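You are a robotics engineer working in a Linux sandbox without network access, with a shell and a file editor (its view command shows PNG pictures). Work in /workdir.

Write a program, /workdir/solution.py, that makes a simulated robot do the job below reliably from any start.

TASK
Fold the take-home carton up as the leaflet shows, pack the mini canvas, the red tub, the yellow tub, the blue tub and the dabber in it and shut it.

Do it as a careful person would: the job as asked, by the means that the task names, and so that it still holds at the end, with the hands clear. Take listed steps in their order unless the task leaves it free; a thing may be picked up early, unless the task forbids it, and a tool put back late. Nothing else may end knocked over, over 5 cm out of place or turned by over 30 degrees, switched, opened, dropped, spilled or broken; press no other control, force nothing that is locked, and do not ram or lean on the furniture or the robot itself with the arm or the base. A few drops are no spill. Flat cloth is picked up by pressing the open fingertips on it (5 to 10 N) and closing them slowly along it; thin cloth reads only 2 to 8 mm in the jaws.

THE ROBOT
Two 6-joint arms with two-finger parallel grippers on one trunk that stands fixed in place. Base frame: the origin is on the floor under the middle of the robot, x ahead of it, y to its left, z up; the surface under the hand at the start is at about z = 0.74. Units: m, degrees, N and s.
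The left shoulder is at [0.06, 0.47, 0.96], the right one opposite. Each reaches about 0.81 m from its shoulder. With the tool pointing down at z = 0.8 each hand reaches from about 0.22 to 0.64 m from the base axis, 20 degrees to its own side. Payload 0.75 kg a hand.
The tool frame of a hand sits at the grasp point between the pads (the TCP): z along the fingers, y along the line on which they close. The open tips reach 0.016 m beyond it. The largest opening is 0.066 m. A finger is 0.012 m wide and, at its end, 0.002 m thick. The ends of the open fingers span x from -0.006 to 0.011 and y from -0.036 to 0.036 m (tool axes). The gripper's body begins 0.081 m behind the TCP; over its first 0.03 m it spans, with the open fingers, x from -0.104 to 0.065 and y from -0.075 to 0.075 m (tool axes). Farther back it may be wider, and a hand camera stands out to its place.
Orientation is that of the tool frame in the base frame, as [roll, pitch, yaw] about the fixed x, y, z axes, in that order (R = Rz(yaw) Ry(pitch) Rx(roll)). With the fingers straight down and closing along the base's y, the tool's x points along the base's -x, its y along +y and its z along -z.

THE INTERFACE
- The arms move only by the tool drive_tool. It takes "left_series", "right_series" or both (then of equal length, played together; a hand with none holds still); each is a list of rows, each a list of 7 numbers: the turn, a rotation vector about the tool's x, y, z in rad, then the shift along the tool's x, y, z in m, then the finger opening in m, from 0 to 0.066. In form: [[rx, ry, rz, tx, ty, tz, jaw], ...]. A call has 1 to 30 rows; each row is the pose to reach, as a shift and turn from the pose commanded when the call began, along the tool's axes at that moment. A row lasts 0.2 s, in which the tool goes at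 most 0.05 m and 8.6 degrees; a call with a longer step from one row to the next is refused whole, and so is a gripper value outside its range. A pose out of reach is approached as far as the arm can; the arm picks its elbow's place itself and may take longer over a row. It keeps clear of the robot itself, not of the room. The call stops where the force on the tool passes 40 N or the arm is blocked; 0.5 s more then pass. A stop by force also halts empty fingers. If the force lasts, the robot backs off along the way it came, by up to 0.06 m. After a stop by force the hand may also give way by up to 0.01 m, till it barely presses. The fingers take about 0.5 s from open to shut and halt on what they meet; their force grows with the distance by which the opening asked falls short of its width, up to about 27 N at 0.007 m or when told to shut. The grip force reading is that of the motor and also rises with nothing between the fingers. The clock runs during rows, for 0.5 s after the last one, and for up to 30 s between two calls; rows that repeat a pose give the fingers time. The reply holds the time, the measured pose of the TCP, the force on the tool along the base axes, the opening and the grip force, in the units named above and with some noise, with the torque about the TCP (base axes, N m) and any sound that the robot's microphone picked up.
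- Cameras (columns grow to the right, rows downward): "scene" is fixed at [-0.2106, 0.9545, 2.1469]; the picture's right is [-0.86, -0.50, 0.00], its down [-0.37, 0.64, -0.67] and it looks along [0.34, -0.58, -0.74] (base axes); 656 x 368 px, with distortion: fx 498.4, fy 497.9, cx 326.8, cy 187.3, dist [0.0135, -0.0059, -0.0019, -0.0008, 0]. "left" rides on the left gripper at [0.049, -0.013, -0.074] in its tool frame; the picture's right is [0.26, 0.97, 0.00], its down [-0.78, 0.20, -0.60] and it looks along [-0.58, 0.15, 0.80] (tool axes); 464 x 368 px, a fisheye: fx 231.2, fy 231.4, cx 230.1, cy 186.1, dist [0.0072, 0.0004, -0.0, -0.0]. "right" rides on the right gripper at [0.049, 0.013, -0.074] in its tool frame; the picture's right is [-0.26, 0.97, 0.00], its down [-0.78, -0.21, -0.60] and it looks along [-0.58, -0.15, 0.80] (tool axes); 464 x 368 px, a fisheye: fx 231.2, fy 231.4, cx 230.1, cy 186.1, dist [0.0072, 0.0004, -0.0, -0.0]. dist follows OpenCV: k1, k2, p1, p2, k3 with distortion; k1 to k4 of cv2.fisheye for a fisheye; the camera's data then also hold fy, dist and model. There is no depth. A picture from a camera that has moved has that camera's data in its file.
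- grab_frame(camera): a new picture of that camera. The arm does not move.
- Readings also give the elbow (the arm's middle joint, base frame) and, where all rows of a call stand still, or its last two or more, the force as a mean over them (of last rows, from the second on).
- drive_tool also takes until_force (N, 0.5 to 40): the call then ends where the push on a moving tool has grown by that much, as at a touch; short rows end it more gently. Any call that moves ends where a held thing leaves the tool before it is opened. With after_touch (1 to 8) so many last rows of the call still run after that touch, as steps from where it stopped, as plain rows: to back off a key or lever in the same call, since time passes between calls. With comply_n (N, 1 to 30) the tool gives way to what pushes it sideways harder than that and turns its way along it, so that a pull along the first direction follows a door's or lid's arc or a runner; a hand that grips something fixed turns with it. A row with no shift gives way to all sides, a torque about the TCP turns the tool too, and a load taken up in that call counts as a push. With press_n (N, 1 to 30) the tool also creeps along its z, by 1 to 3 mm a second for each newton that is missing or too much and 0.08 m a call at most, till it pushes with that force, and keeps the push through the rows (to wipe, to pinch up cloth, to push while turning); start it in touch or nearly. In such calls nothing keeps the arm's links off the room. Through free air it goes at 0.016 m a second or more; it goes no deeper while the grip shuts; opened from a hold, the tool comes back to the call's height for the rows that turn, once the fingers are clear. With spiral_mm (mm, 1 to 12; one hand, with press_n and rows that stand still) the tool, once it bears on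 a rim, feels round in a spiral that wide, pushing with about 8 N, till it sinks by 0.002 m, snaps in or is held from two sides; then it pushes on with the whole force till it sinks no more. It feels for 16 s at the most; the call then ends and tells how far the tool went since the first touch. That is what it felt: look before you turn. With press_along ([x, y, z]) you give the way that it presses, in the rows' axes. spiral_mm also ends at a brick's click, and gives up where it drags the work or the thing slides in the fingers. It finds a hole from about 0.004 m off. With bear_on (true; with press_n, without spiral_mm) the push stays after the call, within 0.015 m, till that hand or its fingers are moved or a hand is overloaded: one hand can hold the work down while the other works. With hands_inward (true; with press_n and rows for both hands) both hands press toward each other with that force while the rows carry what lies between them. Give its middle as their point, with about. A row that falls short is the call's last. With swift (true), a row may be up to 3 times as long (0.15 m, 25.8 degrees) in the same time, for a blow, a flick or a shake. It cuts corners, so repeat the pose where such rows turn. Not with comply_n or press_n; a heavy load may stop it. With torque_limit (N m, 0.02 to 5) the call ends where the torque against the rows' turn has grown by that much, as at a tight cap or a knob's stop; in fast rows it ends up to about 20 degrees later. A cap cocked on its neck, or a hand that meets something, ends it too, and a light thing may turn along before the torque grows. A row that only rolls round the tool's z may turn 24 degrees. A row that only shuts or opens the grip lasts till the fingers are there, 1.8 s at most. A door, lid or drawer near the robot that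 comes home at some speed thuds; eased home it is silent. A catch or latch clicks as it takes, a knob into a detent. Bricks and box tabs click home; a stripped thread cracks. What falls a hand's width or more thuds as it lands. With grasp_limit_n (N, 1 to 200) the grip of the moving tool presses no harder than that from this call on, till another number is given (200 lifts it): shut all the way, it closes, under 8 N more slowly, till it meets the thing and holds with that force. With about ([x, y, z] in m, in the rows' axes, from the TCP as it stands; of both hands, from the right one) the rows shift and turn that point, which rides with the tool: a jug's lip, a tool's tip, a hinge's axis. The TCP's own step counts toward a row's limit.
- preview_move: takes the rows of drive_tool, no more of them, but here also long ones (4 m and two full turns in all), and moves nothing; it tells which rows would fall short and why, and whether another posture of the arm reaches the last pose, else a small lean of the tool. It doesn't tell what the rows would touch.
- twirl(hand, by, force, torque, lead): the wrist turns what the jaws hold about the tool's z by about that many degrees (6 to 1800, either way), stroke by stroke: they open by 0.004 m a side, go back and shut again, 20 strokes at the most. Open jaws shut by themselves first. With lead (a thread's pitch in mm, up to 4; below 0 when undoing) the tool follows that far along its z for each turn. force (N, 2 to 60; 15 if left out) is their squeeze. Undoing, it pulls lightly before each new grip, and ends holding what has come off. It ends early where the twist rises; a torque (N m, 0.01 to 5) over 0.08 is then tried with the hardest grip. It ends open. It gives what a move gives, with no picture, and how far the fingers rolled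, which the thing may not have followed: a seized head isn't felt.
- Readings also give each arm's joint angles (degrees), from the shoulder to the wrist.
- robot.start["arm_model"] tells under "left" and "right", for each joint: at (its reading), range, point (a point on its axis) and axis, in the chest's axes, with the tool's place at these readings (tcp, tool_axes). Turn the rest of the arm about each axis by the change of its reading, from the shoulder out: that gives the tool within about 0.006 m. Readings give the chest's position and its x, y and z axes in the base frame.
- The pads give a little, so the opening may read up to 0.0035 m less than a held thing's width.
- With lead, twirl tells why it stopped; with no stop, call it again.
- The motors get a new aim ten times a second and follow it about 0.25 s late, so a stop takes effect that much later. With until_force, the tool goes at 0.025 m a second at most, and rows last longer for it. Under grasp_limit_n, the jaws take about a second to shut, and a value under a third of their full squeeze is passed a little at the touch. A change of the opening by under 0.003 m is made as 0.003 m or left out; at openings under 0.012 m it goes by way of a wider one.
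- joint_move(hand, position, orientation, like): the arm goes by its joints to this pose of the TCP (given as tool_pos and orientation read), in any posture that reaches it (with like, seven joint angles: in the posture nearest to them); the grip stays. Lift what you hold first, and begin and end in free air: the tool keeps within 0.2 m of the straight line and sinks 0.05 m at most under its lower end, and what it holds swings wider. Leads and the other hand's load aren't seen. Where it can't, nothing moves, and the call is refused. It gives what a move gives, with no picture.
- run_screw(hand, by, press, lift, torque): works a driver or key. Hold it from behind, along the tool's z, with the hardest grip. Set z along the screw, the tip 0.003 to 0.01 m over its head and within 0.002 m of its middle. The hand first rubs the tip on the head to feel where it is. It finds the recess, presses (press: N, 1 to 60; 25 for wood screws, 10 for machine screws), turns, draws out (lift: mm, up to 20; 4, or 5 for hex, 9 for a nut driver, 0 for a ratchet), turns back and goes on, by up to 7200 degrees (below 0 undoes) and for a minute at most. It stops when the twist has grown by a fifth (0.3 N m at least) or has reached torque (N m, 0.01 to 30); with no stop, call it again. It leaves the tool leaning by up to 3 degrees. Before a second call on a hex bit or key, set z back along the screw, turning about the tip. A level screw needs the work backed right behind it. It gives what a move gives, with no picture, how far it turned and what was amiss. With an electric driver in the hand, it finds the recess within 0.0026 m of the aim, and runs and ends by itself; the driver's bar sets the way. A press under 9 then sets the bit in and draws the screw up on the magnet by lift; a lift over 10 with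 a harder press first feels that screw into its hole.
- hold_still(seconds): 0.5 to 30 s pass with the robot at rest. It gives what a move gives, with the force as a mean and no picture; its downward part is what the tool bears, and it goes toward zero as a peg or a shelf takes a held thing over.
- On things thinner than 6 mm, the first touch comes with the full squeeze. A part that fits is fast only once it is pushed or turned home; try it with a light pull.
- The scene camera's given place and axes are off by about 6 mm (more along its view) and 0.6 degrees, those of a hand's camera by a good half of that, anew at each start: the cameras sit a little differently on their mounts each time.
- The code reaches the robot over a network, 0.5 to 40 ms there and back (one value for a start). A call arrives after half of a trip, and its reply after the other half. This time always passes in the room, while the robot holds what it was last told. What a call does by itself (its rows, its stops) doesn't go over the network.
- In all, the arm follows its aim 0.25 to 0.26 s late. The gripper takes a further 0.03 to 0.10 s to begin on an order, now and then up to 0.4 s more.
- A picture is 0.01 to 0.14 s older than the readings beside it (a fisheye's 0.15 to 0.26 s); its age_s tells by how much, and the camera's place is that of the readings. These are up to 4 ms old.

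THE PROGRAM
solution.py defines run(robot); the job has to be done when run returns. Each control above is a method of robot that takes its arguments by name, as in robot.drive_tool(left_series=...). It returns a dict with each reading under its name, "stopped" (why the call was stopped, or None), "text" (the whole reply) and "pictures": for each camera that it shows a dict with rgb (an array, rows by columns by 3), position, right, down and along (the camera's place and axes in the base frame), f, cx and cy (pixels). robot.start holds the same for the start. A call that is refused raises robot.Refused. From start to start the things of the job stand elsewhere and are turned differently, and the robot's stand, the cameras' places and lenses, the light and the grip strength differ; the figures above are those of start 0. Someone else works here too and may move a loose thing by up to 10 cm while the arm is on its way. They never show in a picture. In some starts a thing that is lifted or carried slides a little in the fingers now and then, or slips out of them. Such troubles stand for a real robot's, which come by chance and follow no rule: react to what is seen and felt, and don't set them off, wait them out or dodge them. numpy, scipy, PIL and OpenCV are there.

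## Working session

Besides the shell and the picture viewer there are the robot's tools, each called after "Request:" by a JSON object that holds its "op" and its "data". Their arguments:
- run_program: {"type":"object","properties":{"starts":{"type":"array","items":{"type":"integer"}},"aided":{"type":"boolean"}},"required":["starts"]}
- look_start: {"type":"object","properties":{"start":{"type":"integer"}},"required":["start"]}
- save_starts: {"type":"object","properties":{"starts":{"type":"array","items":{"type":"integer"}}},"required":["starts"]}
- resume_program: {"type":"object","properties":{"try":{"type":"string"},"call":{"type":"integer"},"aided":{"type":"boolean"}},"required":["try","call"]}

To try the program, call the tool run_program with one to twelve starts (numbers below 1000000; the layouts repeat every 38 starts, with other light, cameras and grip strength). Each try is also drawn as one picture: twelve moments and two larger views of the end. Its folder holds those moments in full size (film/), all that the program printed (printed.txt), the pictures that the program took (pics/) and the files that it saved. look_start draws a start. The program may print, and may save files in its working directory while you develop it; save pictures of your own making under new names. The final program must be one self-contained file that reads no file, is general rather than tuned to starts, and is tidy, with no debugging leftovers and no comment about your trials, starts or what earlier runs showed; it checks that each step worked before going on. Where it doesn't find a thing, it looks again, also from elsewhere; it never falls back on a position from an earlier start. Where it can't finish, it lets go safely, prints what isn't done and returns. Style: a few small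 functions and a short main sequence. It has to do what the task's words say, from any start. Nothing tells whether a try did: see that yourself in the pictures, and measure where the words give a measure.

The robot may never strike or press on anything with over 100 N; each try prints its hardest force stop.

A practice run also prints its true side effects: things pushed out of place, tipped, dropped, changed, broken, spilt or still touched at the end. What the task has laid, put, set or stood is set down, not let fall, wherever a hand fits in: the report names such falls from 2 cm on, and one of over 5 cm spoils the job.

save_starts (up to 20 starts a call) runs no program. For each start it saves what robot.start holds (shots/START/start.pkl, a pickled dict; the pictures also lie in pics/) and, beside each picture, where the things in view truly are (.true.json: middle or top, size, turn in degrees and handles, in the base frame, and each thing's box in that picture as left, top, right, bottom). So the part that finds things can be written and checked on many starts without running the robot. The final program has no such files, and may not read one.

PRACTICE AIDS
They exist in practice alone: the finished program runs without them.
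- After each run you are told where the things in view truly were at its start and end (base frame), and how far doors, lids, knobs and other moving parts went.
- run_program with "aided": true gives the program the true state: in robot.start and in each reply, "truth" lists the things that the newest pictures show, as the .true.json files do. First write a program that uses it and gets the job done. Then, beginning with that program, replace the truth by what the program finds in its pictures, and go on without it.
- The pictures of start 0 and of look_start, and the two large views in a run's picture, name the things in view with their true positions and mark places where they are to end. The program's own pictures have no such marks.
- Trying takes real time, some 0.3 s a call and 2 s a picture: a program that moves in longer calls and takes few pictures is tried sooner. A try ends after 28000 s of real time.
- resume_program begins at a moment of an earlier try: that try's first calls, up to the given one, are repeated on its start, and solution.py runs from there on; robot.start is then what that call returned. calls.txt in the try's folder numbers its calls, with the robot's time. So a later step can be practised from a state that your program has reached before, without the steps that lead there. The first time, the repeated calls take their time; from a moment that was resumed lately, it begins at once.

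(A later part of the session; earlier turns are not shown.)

```bash
cd /workdir; wc -l src/*.py; cat src/01_geo.py src/02_kin.py src/03_model.py
```

```text
   65 src/01_geo.py
   64 src/02_kin.py
   92 src/03_model.py
   92 src/04_view.py
  135 src/05_track.py
   92 src/06_find.py
  252 src/07_rig.py
  148 src/08_plan.py
  429 src/09_fold.py
  139 src/10_pack.py
  212 src/11_job.py
 1720 total
"""Folds the take-home carton, packs the art things in it and shuts it.

The hand cameras keep track of the carton's place, its crease angles and the arms' own errors. Each fold is made by one
hand while the other holds the carton down, and is looked at afterwards and repeated if need be. Folded card springs
back, so every flap is taken well past the angle at which it is to stay.

Poses are 4 x 4 matrices in metres; angles are in degrees; places on the carton are in millimetres.
"""
import collections
import itertools
import re
import time

import cv2
import numpy as np
from scipy.spatial import ConvexHull
from scipy.spatial.transform import Rotation

HANDS = ('left', 'right')
X, Y, Z = np.eye(3)
OUTWARD = {'left': Y, 'right': -Y}
STILL = np.zeros(3)
TABLE_Z = 0.74


class Upset(Exception):
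    """A move did not go as planned."""


class GaveUp(Exception):
    """The job can't be finished."""


# ---------------------------------------------------------------- Geometry

def sind(angle): return np.sin(np.radians(angle))
def cosd(angle): return np.cos(np.radians(angle))
def way(angle): return np.exp(1j * np.radians(angle))
def norm(v): return np.linalg.norm(v, axis=-1)
def unit(v): return np.asarray(v, float) / (np.linalg.norm(v) + 1e-12)
def rot(axis, angle): return cv2.Rodrigues(unit(axis) * np.radians(angle))[0]
def inv(T): return pose(T[:3, :3].T, -T[:3, :3].T @ T[:3, 3])
def apply(T, points): return np.asarray(points) @ T[:3, :3].T + T[:3, 3]
def yaw_of(T): return np.degrees(np.arctan2(T[1, 0], T[0, 0]))
def on_table(x, y, yaw): return pose(rot(Z, yaw), [x, y, TABLE_Z])
def shifted(T, shift): return pose(T[:3, :3], T[:3, 3] + shift)
def raised(T, mm): return shifted(T, Z * mm / 1000)
def turn_between(A, B): return Rotation.from_matrix(B[:3, :3] @ A[:3, :3].T).as_rotvec()
def turned(T, turn, shift): return pose(cv2.Rodrigues(turn)[0] @ T[:3, :3], T[:3, 3] + shift)
def between(A, B, t): return turned(A, turn_between(A, B) * t, (B - A)[:3, 3] * t)
def steps(start, end, size): return np.linspace(start, end, int(abs(end - start) / size) + 2)
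def other(hand): return HANDS[hand == 'left']


def pose(R, place):
    T = np.eye(4)
    T[:3, :3], T[:3, 3] = R, place
    return T


def downward(closing):
    """The tool's axes with the fingers straight down, closing along a level direction."""
    return np.column_stack([np.cross(Z, closing), closing, -Z])


# ---------------------------------------------------------------- The arms' build

SHOULDER = {'left': np.array([0.06, 0.47, 0.96]), 'right': np.array([0.06, -0.47, 0.96])}
UPPER, KINK, FORE, HAND = np.hypot(0.3, 0.06), np.degrees(np.arctan(0.2)), 0.3, 0.1997
TOOL = np.array([[0, 0, 1], [0, 1, 0], [-1, 0, 0.]])
SENSE = {'left': np.array([-1, 1, 1, -1, 1, -1]), 'right': np.ones(6)}
JOINT_RANGE = np.array([[-174, -103, 22, -174, -104, -174], [174, 69, 177, 174, 125, 174]])
OPEN = 0.066
TIP = np.array([0.0037, 0, 0.016])
FINGER = np.array([(-1.2, 0, 16), (8.6, 0, 16), (8.6, 2.2, 16), (21, 18, -28), (28, 27, -50), (19, 28, -52), (16, 26, -76),
                   (19, 8, -89), (-27, 0, -60)]) / 1000
BULK = np.array([(0, y, -92, 23) for y in (-56, -28, 0, 28, 56)]
                + [(-76, 0, -120, 33), (-35, 0, -120, 33), (42, -10, -88, 24), (42, 10, -88, 24), (0, 0, -160, 36), (0, 0, -200, 40)]) / 1000


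def chain(hand, q):
    """The tool's pose at these joint angles, and each joint's point and axis."""
    waist, shoulder = rot(Z, q[0]), SHOULDER[hand]
    elbow = shoulder + waist @ rot(Y, q[1] + KINK) @ Z * UPPER
    fore = waist @ rot(Y, q[1] + q[2] - 90)
    wrist, rolled = elbow + fore[:, 0] * FORE, fore @ rot(X, q[3])
    last = rolled @ rot(Y, q[4]) @ rot(X, q[5])
    return (pose(last @ TOOL, wrist + last[:, 0] * HAND), np.array([shoulder, shoulder, elbow, wrist, wrist, wrist]),
            np.array([Z, waist[:, 1], waist[:, 1], fore[:, 0], rolled[:, 1], last[:, 0]]))


def to_wrist(hand, T):
    return T[:3, 3] - HAND * T[:3, 2] - SHOULDER[hand]


def solve(hand, T):
    """The joint angles that bring the tool to a pose, or as near as the stretched arm gets."""
    d = to_wrist(hand, T)
    waist = np.degrees(np.arctan2(d[1], d[0]))
    bend = np.degrees(np.arccos(np.clip((d @ d - UPPER ** 2 - FORE ** 2) / (2 * UPPER * FORE), -1, 0.987)))
    lean = np.degrees(np.arctan2(np.hypot(d[0], d[1]), d[2])) - np.angle(UPPER + FORE * way(bend), deg=True)
    M = (rot(Z, waist) @ rot(Y, lean + bend - 90)).T @ T[:3, :3] @ TOOL.T
    wrist = np.degrees([np.arctan2(M[1, 0], -M[2, 0]), np.arccos(np.clip(M[0, 0], -1, 1)), np.arctan2(M[0, 1], M[0, 2])])
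    return np.array([waist, lean - KINK, bend + KINK, *wrist])


def jacobian(hand, q):
    """The tool's turn and shift for each joint's turn, and for a plain shift."""
    T, points, axes = chain(hand, q)
    return np.block([[axes.T, np.zeros((3, 3))], [np.cross(axes, T[:3, 3] - points).T, np.eye(3)]])


def fingertips(T, gap):
    return apply(T, [TIP - Y * gap / 2, TIP + Y * gap / 2])


def balls(hand, T):
    """Centres and radii of spheres that cover a gripper's body and its forearm."""
    elbow, wrist = chain(hand, solve(hand, T))[1][2:4]
    return np.vstack([apply(T, BULK[:, :3]), np.linspace(elbow, wrist, 6)[:-1]]), np.r_[BULK[:, 3], [0.04] * 5]


def comfort(hand, poses):
    """How many degrees the arm has left to its nearest limit on its way through these poses."""
    q = np.unwrap([solve(hand, T) for T in poses], period=360, axis=0).T
    beyond = np.clip(norm([to_wrist(hand, T) for T in poses]) - 0.604, 0, None)
    return np.min([70 - q[1], (q[2] - 25) / 2 - 300 * beyond, (176 - q[2]) / 2, q[4] - 12, 126 - q[4], *(175 - abs(q[[3, 5]])) / 2])


# ---------------------------------------------------------------- The carton's build
# Its frame lies under the middle of the base, with y toward the lid. L and R are its left and right as seen from the front
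# wall; fear and bear are the front and back ears.

CARD = 0.0028
SPAN = dict(side=48.5, front=48.2, top=6.8, inner=44.6, back=48., lid=183.2, wing=40.6, flap=38.7)
SLOTS = [np.array([(k * 33, -92.1), (k * 69.5, -92.1), (k * 69.5, -87.3), (k * 33, -87.3)][::-k]) / 1000 for k in (-1, 1)]


def cut_blank():
    """For each panel its parent, a point on its crease, the crease's axis and its outline on the flat blank."""
    middle = dict(base=(None, 0, 1, [(91.5, -96.5), (91.5, 96.5)]),
                  front=('base', -96.5, -1, [(93.6, -144.7), (93.6, -96.5)]),
                  top=('front', -144.7, -1, [(89.7, -151.5), (90, -144.7)]),
                  inner=('top', -151.5, -1, [(32.5, -196.1), (35, -199), (66, -199), (68.5, -196.1), (86.6, -196.1), (89.7, -151.5)]),
                  back=('base', 96.5, 1, [(92, 96.5), (92, 144.5)]),
                  lid=('back', 144.5, 1, [(86.7, 144.5), (86.7, 327.7)]),
                  flap=('lid', 327.7, 1, [(81.5, 327.7), (69.5, 366.4)]))
    right = dict(side=('base', (91.5, 0), (0, -1), [(91.5, -93.3), (140, -93.3), (140, 93.3), (91.5, 93.3)]),
                 fear=('side', (0, -93.3), (-1, 0), [(95.3, -152), (128, -152), (138.1, -133), (138.1, -93.3), (95.3, -93.3)]),
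                 bear=('side', (0, 93.3), (1, 0), [(95.3, 93.3), (138.1, 93.3), (138.1, 128), (128, 147.1), (95.3, 147.1)]),
                 wing=('lid', (86.7, 0), (0, -1), [(86.7, 149.2), (97, 152.4), (107, 160.6), (117, 173.6), (127.3, 193), (127.3, 304.5), (86.7, 320.2)]))
    panels = {name: (parent, (0, y), (sense, 0), half + [(-u, v) for u, v in half[::-1]]) for name, (parent, y, sense, half) in middle.items()}
    for (end, k), (name, (parent, point, axis, outline)) in itertools.product((('L', -1), ('R', 1)), right.items()):
        panels[name + end] = parent + end * (parent in right), (k * point[0], point[1]), (axis[0], k * axis[1]), [(k * u, v) for u, v in outline][::k]
    return {name: (parent, np.array([*point, 500 * CARD]) / 1000, np.array([*axis, 0.]), np.array(outline) / 1000)
            for name, (parent, point, axis, outline) in panels.items()}


PANELS = cut_blank()
NAMES = list(PANELS)
HINGES = NAMES[1:]


def lineage(name):
    return [] if name == 'base' else lineage(PANELS[name][0]) + [name]


def fold(angles):
    """Each panel's pose in the carton's frame at these crease angles."""
    frames = {'base': np.eye(4)}
    for name in HINGES:
        parent, point, axis, _ = PANELS[name]
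        R = rot(axis, angles.get(name, 0.))
        frames[name] = frames[parent] @ pose(R, point - R @ point)
    return frames


def hull(outline):
    """Outward normals and distances of the lines that bound an outline."""
    planes = ConvexHull(outline).equations
    return planes[:, :2], -planes[:, 2]


def beyond(bounds, points):
    """How far points lie outside a hull, seen from above; below 0 inside it."""
    return (points[..., :2] @ bounds[0].T - bounds[1]).max(-1)


MOVED_BY = np.array([[hinge in lineage(name) for hinge in HINGES] for name in NAMES])
HULLS = [hull(PANELS[name][3]) for name in NAMES]


def border_points():
    """Points along the panels' borders: panel, place, outward normal, and the panel that is creased on there (or -1)."""
    found = []
    for i, name in enumerate(NAMES):
        for outline in [PANELS[name][3]] + SLOTS * (name == 'base'):
            for a, b in zip(outline, np.roll(outline, -1, 0)):
                out, count = unit([(b - a)[1], -(b - a)[0]]), round(norm(b - a) / 0.005)
                for p in a + np.outer(np.arange(count) + 0.5, b - a) / max(count, 1):
                    joined = [j for j, bounds in enumerate(HULLS) if j != i and beyond(bounds, p + 0.0005 * out) < 0]
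                    if not joined or joined[0] > i:
                        found += [(i, (*p, z), (*out, 0), joined[0] if joined else -1) for z in (0, CARD)]
    return [np.array(column) for column in zip(*found)]


EDGE_PANEL, EDGE_POINT, EDGE_OUT, EDGE_CREASE = border_points()


def panel_hits(frames, eye, points):
    """For each panel, where the line of sight to each point meets it (1 is at the point), or inf."""
    hits = np.full((len(NAMES), len(points)), np.inf)
    for i, bounds in enumerate(HULLS):
        start = apply(inv(frames[i]), eye)
        ray = apply(inv(frames[i]), points) - start
        for z in (0.0003, CARD - 0.0003):
            t = (z - start[2]) / np.where(abs(ray[:, 2]) < 1e-9, 1e-9, ray[:, 2])
            hits[i] = np.minimum(hits[i], np.where((beyond(bounds, start + ray * t[:, None]) < -0.0003) & (t > 0), t, np.inf))
    return hits
```

```bash
cd /workdir; cat src/07_rig.py src/08_plan.py
```

```text
# ---------------------------------------------------------------- Moving the soft arms
# A row is a true pose of the tool, a finger opening and the force with which the hand is to push there.

STIFFNESS = np.radians([58, 175, 150, 60, 37, 10])
FRICTION = np.array([0.2, 0.85, 0.5, 0.6, 0.35, 0.75])
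SAG = np.array([0, -0.25, 0.1, 0, 0, 0])
STAND = np.array([0.183, 0.83])  # x and z of the front top edge of the robot's own stand
PARK = {hand: pose(downward(Y), [0.33, 0, 0.93] + 0.33 * OUTWARD[hand]) for hand in HANDS}


class Arm:
    """One arm's readings and commands."""

    def __init__(self, hand, reply):
        self.hand, self.jaw, self.load = hand, OPEN, None
        self.take(reply)
        self.restart()

    def take(self, reply):
        turn, place, joints, force, self.gap, self.grip = (
            reply[f'{self.hand}_{key}'] for key in ('orientation', 'tool_pos', 'joint angles', 'wrist_force', 'finger_gap', 'grasp_force'))
        self.read = pose(Rotation.from_euler('xyz', turn, degrees=True).as_matrix(), place)
        self.q, self.force = np.delete(joints, 2) * SENSE[self.hand], np.array(force)

    def restart(self):
        self.command, self.goal, self.aimed, self.push = self.read, self.read, self.q, STILL
        self.slack, self.trim = np.zeros(6), np.zeros(6)

    def opening(self):
        return self.jaw if self.load else OPEN

    def catch_up(self, share=1., most=2):
        """Adds to the next commands what the arm has fallen short by."""
        J = jacobian(self.hand, self.q)[:, :6] * np.repeat([0.1, 1], 3)[:, None]
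        miss = np.r_[0.1 * turn_between(self.read, self.goal), (self.goal - self.read)[:3, 3]]
        short = np.degrees(np.linalg.solve(J.T @ J + 1e-4 * np.eye(6), J.T @ miss))
        self.trim, self.aimed = self.trim + np.clip(share * short, -most, most), self.aimed - short

    def order(self, T, push):
        """The pose to command so that the arm comes to T, in spite of its friction, while it pushes with this force."""
        q = np.clip(self.aimed + (solve(self.hand, T) - self.aimed + 180) % 360 - 180, *JOINT_RANGE)
        self.slack = np.clip(self.slack + (q - self.aimed) / 0.3, -1, 1)
        self.aimed, self.goal, self.push = q, T, push
        give = self.slack * FRICTION + SAG + self.trim + push @ jacobian(self.hand, q)[3:, :6] / STIFFNESS
        return chain(self.hand, np.clip(q + give, *JOINT_RANGE))[0]


def way_points(starts, goals):
    """Even steps from one set of poses to another, turning as the joints would."""
    ends = {hand: (starts[hand], T, solve(hand, starts[hand]), solve(hand, T)) for hand, T in goals.items()}
    size = max(max(abs(q1 - q0).max() / 18, norm((B - A)[:3, 3]) / 0.07, norm(turn_between(A, B)) / 0.3) for A, B, q0, q1 in ends.values())
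    return [{hand: pose(chain(hand, q0 + (q1 - q0) * t)[0][:3, :3], (A + (B - A) * t)[:3, 3]) for hand, (A, B, q0, q1) in ends.items()}
            for t in np.linspace(0, 1, int(size + 1.95))[1:]]


class Rig:
    """The robot, and what is known of the things in front of it."""

    def __init__(self, robot):
        self.robot, self.belief = robot, Belief()
        self.arm = {hand: Arm(hand, robot.start) for hand in HANDS}
        self.camera = {hand: Camera(robot.start['pictures'][hand], arm.read, arm.gap) for hand, arm in self.arm.items()}
        self.near_edge, self.far_edge, self.boards, self.things = 0., 0.615, [], {}
        self.clicks, self.locked, self.outcomes = 0, {}, []
        self.doing, self.tried, self.bars = None, collections.Counter(), {}

    def tool(self, hand): return self.belief.true_tool(hand, self.arm[hand].read, self.arm[hand].q)
    def wanted(self, hand): return self.belief.true_tool(hand, self.arm[hand].goal, self.arm[hand].aimed)
    def as_read(self, hand, T): return self.belief.true_tool(hand, T, solve(hand, T), -1)
    def angle(self, *names): return sum(self.belief.angles()[name] for name in names)
    def wait(self, seconds): self.take(self.robot.hold_still(seconds=seconds))

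    def take(self, reply):
        """Notes a reply; an arm's errors drift as it moves and as its load changes."""
        self.clicks += sum(line.count('click') for line in reply['text'].split('\n') if 'heard' in line)
        for hand, arm in self.arm.items():
            q, force = arm.q, arm.force
            arm.take(reply)
            moved = abs(arm.q - q)
            unrest = min(moved.max() / 3, 1) + norm(arm.force - force) / 15 * (moved.max() > 0.15)
            drift = np.radians(0.006 * moved + unrest * np.array([0.05, 0.05, 0.07, 0.2, 0.2, 0.2]))
            self.belief.loosen(Belief.ARM[hand], [*drift, *[min(moved.max(), 30) * 2e-5] * 3])

    def views(self, hands):
        time.sleep(0.25)
        return [View(self.robot.grab_frame(camera=hand)['pictures'][hand]['rgb'], self.camera[hand], self.arm[hand]) for hand in hands]

    def adopt(self, views, beliefs):
        """Takes over the one of these beliefs that fits the views best, if it fits at all."""
        best = max((belief.seeing(views) for belief in beliefs), key=lambda belief: belief.score)
        self.told(views, beliefs, best) #dev
        if best.share > 0.5:
            self.belief = best
        for view in views:
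            view.eye = self.belief.eye(view)
        return self.belief is best

    def check(self, *hands, guesses=({},), shift=0.002):
        """Looks at the carton, which may have been pushed by about shift, and will only go on if it is recognised."""
        views = self.views(hands)
        for doubt in (shift, 0.01 + shift):
            self.adopt(views, [self.belief.jostled(doubt).guessing(guess) for guess in guesses])
            if self.belief.views is views and self.belief.share > 0.65:
                break
        if self.belief.views is not views:
            raise Upset('the carton does not look as expected')

    def room(self, hand, T, panels=(), beside=()):
        """The least distance in mm from an arm to the table, the robot's stand, the leaflet, these panels and the other arm."""
        centres, radii = balls(hand, T)
        x, y, z = centres.T
        gaps = [z - TABLE_Z, norm(np.clip(centres[:, [0, 2]] - STAND, 0, None)),
                np.maximum(self.far_edge + 0.36 * (z - TABLE_Z) - x, abs(y) - 0.22)]
        for frame, bounds in zip(panels, HULLS):
            p = apply(inv(frame), centres)
            gaps.append(np.hypot(np.clip(beyond(bounds, p), 0, None), p[:, 2]))
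        gaps += [(norm(centres[:, None] - others) - sizes).min(1) - 0.015 for others, sizes in beside]
        return 1000 * (np.min(gaps, 0) - radii).min()

    def off_boards(self, points):
        """The least distance in mm from these points to the boards and what lies on them."""
        gaps = [np.maximum(beyond(BOARD_HULL, apply(inv(board), points)), points[:, 2] - TABLE_Z - 0.026).min() for board in self.boards]
        return 1000 * min(gaps, default=1)

    def send(self, rows, **options):
        """Plays rows of commanded pose and opening, split so that no step and no call is too long."""
        even, limit = {hand: [] for hand in rows}, 3 if options.get('swift') else 1
        for step in zip(*(zip([(self.arm[hand].command,)] + series, series) for hand, series in rows.items())):
            count = int(max(max(norm((b[0] - a[0])[:3, 3]) / 0.049, norm(turn_between(a[0], b[0])) / 0.148) for a, b in step) / limit) + 1
            for hand, (a, b) in zip(rows, step):
                even[hand] += [(between(a[0], b[0], (i + 1) / count), b[1]) for i in range(count)]
        while even[hand]:
            done = self.play({hand: series[:30] for hand, series in even.items()}, options)
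            rest = {hand: series[done:] for hand, series in even.items()}
            if done < min(30, len(even[hand])):
                return self.send(rest, **options)
            even = rest

    def play(self, rows, options):
        """Makes one call and returns how many rows it took. Card that slips from the fingers ends a call, but is no upset."""
        call = {}
        for hand, series in rows.items():
            arm = self.arm[hand]
            local = [(inv(arm.command) @ T, float(np.clip(jaw, 0, OPEN))) for T, jaw in series]
            call[hand + '_series'] = [[*Rotation.from_matrix(T[:3, :3]).as_rotvec().tolist(), *T[:3, 3].tolist(), jaw] for T, jaw in local]
        try:
            reply = self.robot.drive_tool(**call, **options)
        except self.robot.Refused as refusal:
            raise Upset(refusal) from None
        self.take(reply)
        slipped = re.search(r'row (\d+).*left the tool', reply['stopped'] or '')
        for hand, series in rows.items():
            arm = self.arm[hand]
            arm.command, arm.jaw = arm.read if slipped else series[-1][0], series[-1][1]
        if slipped and not any(arm.load for arm in self.arm.values()):
            return int(slipped[1]) - 1
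        if reply['stopped'] or 'out of reach' in reply['text']:
            for hand in rows:
                self.arm[hand].restart()
            raise Upset(reply['stopped'] or 'a pose was out of reach')
        return len(series)

    def drive(self, plans, step=0.03, turn=7., jaws_first=False, **options):
        """Takes each hand through its rows, all together and in even steps. In a row without a pose the hand stays."""
        rows, knots = {hand: [] for hand in plans}, []
        jaws_first = jaws_first and any(abs(plan[0][1] - self.arm[hand].jaw) > 0.008 for hand, plan in plans.items())
        for hand, plan in plans.items():
            arm = self.arm[hand]
            rows[hand] += [(arm.command, plan[0][1])] * bool(jaws_first)
            line = [(arm.goal, plan[0][1] if jaws_first else arm.jaw, arm.push)]
            line += [(arm.goal if T is None else self.as_read(hand, T), jaw, push) for T, jaw, push in plan]
            knots.append(zip(line, line[1:]))
        for ends in zip(*knots):
            count = int(max(max(norm((b[0] - a[0])[:3, 3]) / step, np.degrees(norm(turn_between(a[0], b[0]))) / turn) for a, b in ends)) + 1
            for (hand, (a, b)), t in itertools.product(zip(plans, ends), np.arange(1, count + 1) / count):
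                rows[hand].append((self.arm[hand].order(between(a[0], b[0], t), a[2] + (b[2] - a[2]) * t), a[1] + (b[1] - a[1]) * t))
        self.send(rows, **options)

    def enter(self, rows, within=0.002):
        """Brings hands exactly to these rows, which lie in free air."""
        grip = {} if any(self.arm[hand].load for hand in rows) else dict(grasp_limit_n=200)
        self.drive({hand: [row] for hand, row in rows.items()}, jaws_first=True, **grip)
        off = [hand for hand, row in rows.items() if norm(apply(row[0], TIP) - apply(self.tool(hand), TIP)) > within
               or norm(turn_between(self.tool(hand), row[0])) > 15 * within]
        for hand in off:
            self.arm[hand].catch_up()
        if off:
            self.drive({hand: [rows[hand]] for hand in off})

    def above(self, T, height):
        """A pose raised by at least height in mm, and so far that open fingers clear the card."""
        card = self.belief.points()
        lacking = [card[norm(card[:, :2] - tip[:2]) < 0.04, 2].max(initial=0) + 0.015 - tip[2] for tip in fingertips(T, OPEN)]
        return raised(T, max(height, 1000 * max(lacking)))

    def travel(self, goals):
        """Up, across and down through free air, as high and as wide of the other hand as it takes. A hand without a goal parks."""
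        goals, starts = {**PARK, **goals}, {hand: self.wanted(hand) for hand in HANDS}
        card, panels = self.belief.points(), self.belief.frames()

        def aloft(hand, T, higher, wider):
            line = np.linspace(apply(starts[hand], TIP), apply(goals[hand], TIP), 12)
            ceiling = card[norm(card[:, None, :2] - line[:, :2]).min(1) < 0.07, 2].max(initial=0.795) + 0.035 + higher
            return shifted(T, Z * max(0, ceiling - apply(T, TIP)[2]) + wider * OUTWARD[hand])

        routes = []
        for detour in ((0, 0), (0, 0.04), (0.04, 0), (0.04, 0.04), (0.04, 0.09), (0.09, 0.09)):
            up, over = ({hand: aloft(hand, T, *detour) for hand, T in poses.items()} for poses in (starts, goals))
            across = way_points(up, over)
            play = min((self.room(hand, at[hand], panels, [balls(other(hand), at[other(hand)])]) for at in across[:-1] for hand in HANDS), default=99)
            routes.append((play, way_points(starts, up) + across + way_points(over, goals) if len(across) > 1 else way_points(starts, goals)))
            if play > 8:
                break
        route = max(routes, key=lambda option: option[0])[1] or [goals]
        for arm in self.arm.values():
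            arm.trim = np.zeros(6)
        self.drive({hand: [(at[hand], arm.opening(), STILL) for at in route] for hand, arm in self.arm.items()}, 0.1, 22, swift=True)

    def withdraw(self, hands=HANDS):
        """Lifts hands straight off the work and opens them."""
        plans = {}
        for hand in hands:
            arm, T = self.arm[hand], self.wanted(hand)
            clear = self.above(T, 0)
            top = raised(clear, max(0, 1000 * (TABLE_Z + 0.1 - apply(clear, TIP)[2])))
            if (top - T)[2, 3] > 0.004 or arm.jaw < arm.opening():
                arm.trim = np.zeros(6)
                plans[hand] = [(between(T, clear, 0.15), arm.jaw, STILL), (clear, arm.jaw, STILL), (top, arm.opening(), STILL)]
        if plans:
            self.drive(plans, 0.045)

    def retreat(self):
        """Lets go of the card and lifts one hand after the other after an upset, and brings the commands back in step with the arms."""
        for _ in range(3):
            try:
                for hand in sorted(HANDS, key=lambda hand: -apply(self.tool(hand), TIP)[2]):
                    arm, T = self.arm[hand], self.tool(hand)
                    jaw = arm.jaw if arm.load or arm.gap < 0.0015 else max(arm.jaw, arm.gap + 0.016)
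                    arm.trim = np.zeros(6)
                    self.drive({hand: [(raised(T, mm), jaw, STILL) for mm in (0, 0, 15, max(15, 1000 * (0.87 - T[2, 3])))]})
                for hand, arm in self.arm.items():
                    q = np.clip(solve(hand, arm.read), *JOINT_RANGE)
                    T = chain(hand, q)[0]
                    turn, like = Rotation.from_matrix(T[:3, :3]).as_euler('xyz', degrees=True), np.insert(q * SENSE[hand], 2, 0)
                    self.take(self.robot.joint_move(hand=hand, position=T[:3, 3].tolist(), orientation=turn.tolist(), like=like.tolist()))
                    arm.restart()
                    arm.command = T
                return
            except (Upset, self.robot.Refused):
                continue


# ---------------------------------------------------------------- Choosing how the hands stand

LEANS = (-30, -18, -8, 8, 18, 30)
EARS = ('fearR', 'fearL', 'bearR', 'bearL')


class Stance:
    """A hand astride a crease. Places are in mm: x outward from the crease, y along it, z up from the parent panel.
    The hand leans along the crease and tilts across it; side says which finger is the outer one."""

    def __init__(self, rig, hand, name, along, lean, tilt, side):
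        self.rig, self.hand, self.name, self.along, self.lean, self.tilt, self.side = rig, hand, name, along, lean, tilt, side
        self.key, self.frame, self.score = (rig.doing, hand, name, lean, side), None, -np.inf

    def locate(self, panels):
        parent, point, axis, _ = PANELS[self.name]
        out = np.cross(Z, axis)
        self.frame = panels[NAMES.index(parent)] @ pose(np.column_stack([out, -axis, Z]), point + abs(axis) * self.along / 1000 + Z * CARD / 2)

    def look(self, **doubts):
        self.rig.check(self.hand, **doubts)
        self.locate(self.rig.belief.frames())

    def enter(self, row):
        self.rig.enter({self.hand: row})

    def axes(self, tilt=0.):
        return rot(Y, -self.tilt - tilt) @ rot(X, self.lean) @ downward(self.side * X)

    def row(self, finger, x, z, gap, tilt=0., push=STILL, y=0., jaw=None):
        """Puts the inner (-1) or outer (1) fingertip, or their middle (0), at a place; tilt leans the wrist inward."""
        R = self.axes(tilt)
        corner = TIP + [-0.0049 * np.clip(R[2, 0] * 12, -1, 1), finger * self.side * gap / 2000, 0]
        return self.frame @ pose(R, np.array([x, y, z]) / 1000 - R @ corner), max(0, gap if jaw is None else jaw) / 1000, self.frame[:3, :3] @ push

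    def bulge(self, finger, toward, depth):
        """How far the finger's last stretch stands out from its tip in a direction."""
        R = self.axes()
        foot = 3.7 - 4.9 * np.clip(R[2, 0] * 12, -1, 1)
        corners = [(x - foot, finger * self.side * y, -d) for d in (0, depth) for x in (-1.2 - .346 * d, 8.6 + .209 * d) for y in (.092 * d, 2.2 + .406 * d)]
        return (corners @ R.T @ toward).max()


def some(rows):
    return [rows[k] for k in sorted({round(k) for k in np.linspace(0, len(rows) - 1, 6)})]


def ease(hand, rows):
    """A score for how far these rows keep the arm from its limits; it is good above 4 and doubtful below 0."""
    play = comfort(hand, [row[0] for row in rows])
    return min(15, play, 4 * play - 9)


def finger_room(rig, T, gap, card):
    """The least distance in mm from the fingers to the boards, the robot's stand and some points of the card."""
    tips, shanks = fingertips(T, gap), fingertips(shifted(T, -0.05 * T[:3, 2]), gap + 0.02)
    stand = np.maximum(*(np.vstack([tips, shanks])[:, [0, 2]] - STAND).T).min()
    return min(rig.off_boards(tips) - 6, 1000 * stand - 12, 1000 * norm(card[:, None] - apply(T, [-0.025 * Z, -0.045 * Z])).min(initial=1) - 15)


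def choose(rig, hand, name, path, alongs, tilts=(0,), leans=LEANS, cost=0.12, beside=(), later=None, clear_of=()):
    """The stance in which a path leaves the arm the most play, beside the other hand's rows and with the fingers clear of some panels.
    Early places and tilts, small leans and untried stances are preferred."""
    panels, hurdles = rig.belief.frames(), rig.belief.guessing(later or {}).frames()
    card = rig.belief.points()[np.isin(EDGE_PANEL, [NAMES.index(panel) for panel in clear_of])]
    beside, best, bar = [balls(other(hand), row[0]) for row in beside], None, -np.inf
    for along, tilt, lean, side in itertools.product(alongs, tilts, sorted(leans, key=abs), (1, -1)):
        stance = Stance(rig, hand, name, along, lean, tilt, side)
        price, stale = cost * abs(lean) + min(2, 20 * cost) * tilts.index(tilt) + abs(along - alongs[0]) / 20, 2 * min(2, rig.tried[stance.key])
        if 15 - price - stale < bar:
            continue
        stance.locate(panels)
        rows = path(stance)
        price += abs(solve(hand, rows[0][0]) - rig.arm[hand].q).max() / 100
        stance.score = ease(hand, rows) - price
        for T, gap, _ in some(rows):
            if stance.score - stale > bar:
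                stance.score = min(stance.score, min(rig.room(hand, T, hurdles, beside), finger_room(rig, T, gap, card)) / 2 - price)
        if stance.score - stale > bar:
            best, bar = stance, stance.score - stale
    return best


def approach(rig, places):
    """Brings the open hands over the first rows of their stances, by so many mm, and checks the carton from there."""
    rig.tried.update(stance.key for stance in places)
    print(' stances', *[f'{s.name} {s.hand[0]} along {s.along:.0f} lean {s.lean} tilt {s.tilt} side {s.side} score {s.score:.1f};' for s in places]) #dev
    rig.travel({stance.hand: rig.above(row[0], height) for stance, (row, height) in places.items()})
    rig.check(*(stance.hand for stance in places))
    for stance in places:
        stance.locate(rig.belief.frames())


def bear(rig, hand, reading):
    """Presses down where a hand stands till the arm's force reading is about that."""
    arm = rig.arm[hand]
    for _ in range(4):
        force = max(2, norm(arm.push))
        more = np.clip(0.6 * (reading - norm(arm.force)), -3, min(7, 22 - force))
        if abs(more) < 1.5:
            break
        rig.drive({hand: [(None, arm.jaw, -(force + more) * Z)]})


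class Team:
    """One hand works at a crease while the shut fingertips of the other hold the carton down on the table.
    hold gives a crease, places along it and a distance inside it for that hand."""

    def __init__(self, rig, hand, name, path, alongs, hold, hold_tilts=(0, 15, -15, 30, -30, 42, -42), later=None, **ranges):
        self.rig, self.hand, self.arm, self.force = rig, hand, rig.arm[hand], 0.
        self.inside = hold[2] if callable(hold[2]) else lambda stance: hold[2]

        def spot(stance): return [stance.row(1, -self.inside(stance), 0, 0)]
        def worker(beside): return choose(rig, hand, name, path, alongs, beside=beside, later=later, **ranges)
        def holder(beside): return choose(rig, other(hand), hold[0], spot, hold[1], hold_tilts, (-42, -30, -15, 0, 15, 30, 42), 0.03, beside, later, EARS)

        self.holder = holder(some(path(worker(()))))
        for _ in range(2):
            self.worker = worker(spot(self.holder))
            self.holder = holder(some(path(self.worker)))
            if self.worker.score > 5:
                break
        self.score = min(self.worker.score, self.holder.score, 500 * (apply(self.held()[0], TIP)[0] - rig.near_edge - 0.006))

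    def held(self, height=0., force=0.):
        return self.holder.row(1, -self.inside(self.holder), height, 0, push=-force * Z)

    def begin(self, row, height=40, reading=25):
        """Brings the working hand over its first row, presses the carton down and looks where that has left it."""
        rig, hand = self.rig, self.holder.hand
        approach(rig, {self.worker: (row, height), self.holder: (self.held(), 65)})
        rig.drive({hand: [self.held(35), self.held(8), self.held(0, 4)]}, jaws_first=True, grasp_limit_n=200)
        if (rig.tool(hand) - self.held()[0])[2, 3] > 0.009:
            raise Upset('the holding hand has landed on an edge')
        bear(rig, hand, reading)
        self.force = norm(rig.arm[hand].push)
        self.worker.look(shift=0.006)

    def work(self, rows, every=99, tag='', **options):
        """Drives the working hand under load, so many rows at a time, and braces the carton against it."""
        for k in range(0, len(rows), every):
            if k and norm(self.arm.force) < 22:
                self.arm.catch_up(0.7, 3)
            part = rows[k:k + every]
            braced = [(None, 0, -self.force * Z - 0.55 * row[2] * [1, 1, 0]) for row in part]
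            self.rig.drive({self.hand: part, self.holder.hand: braced}, **options)
            if tag: self.rig.state(tag, self.hand, self.holder.hand) #dev
        self.arm.trim = np.zeros(6)
```

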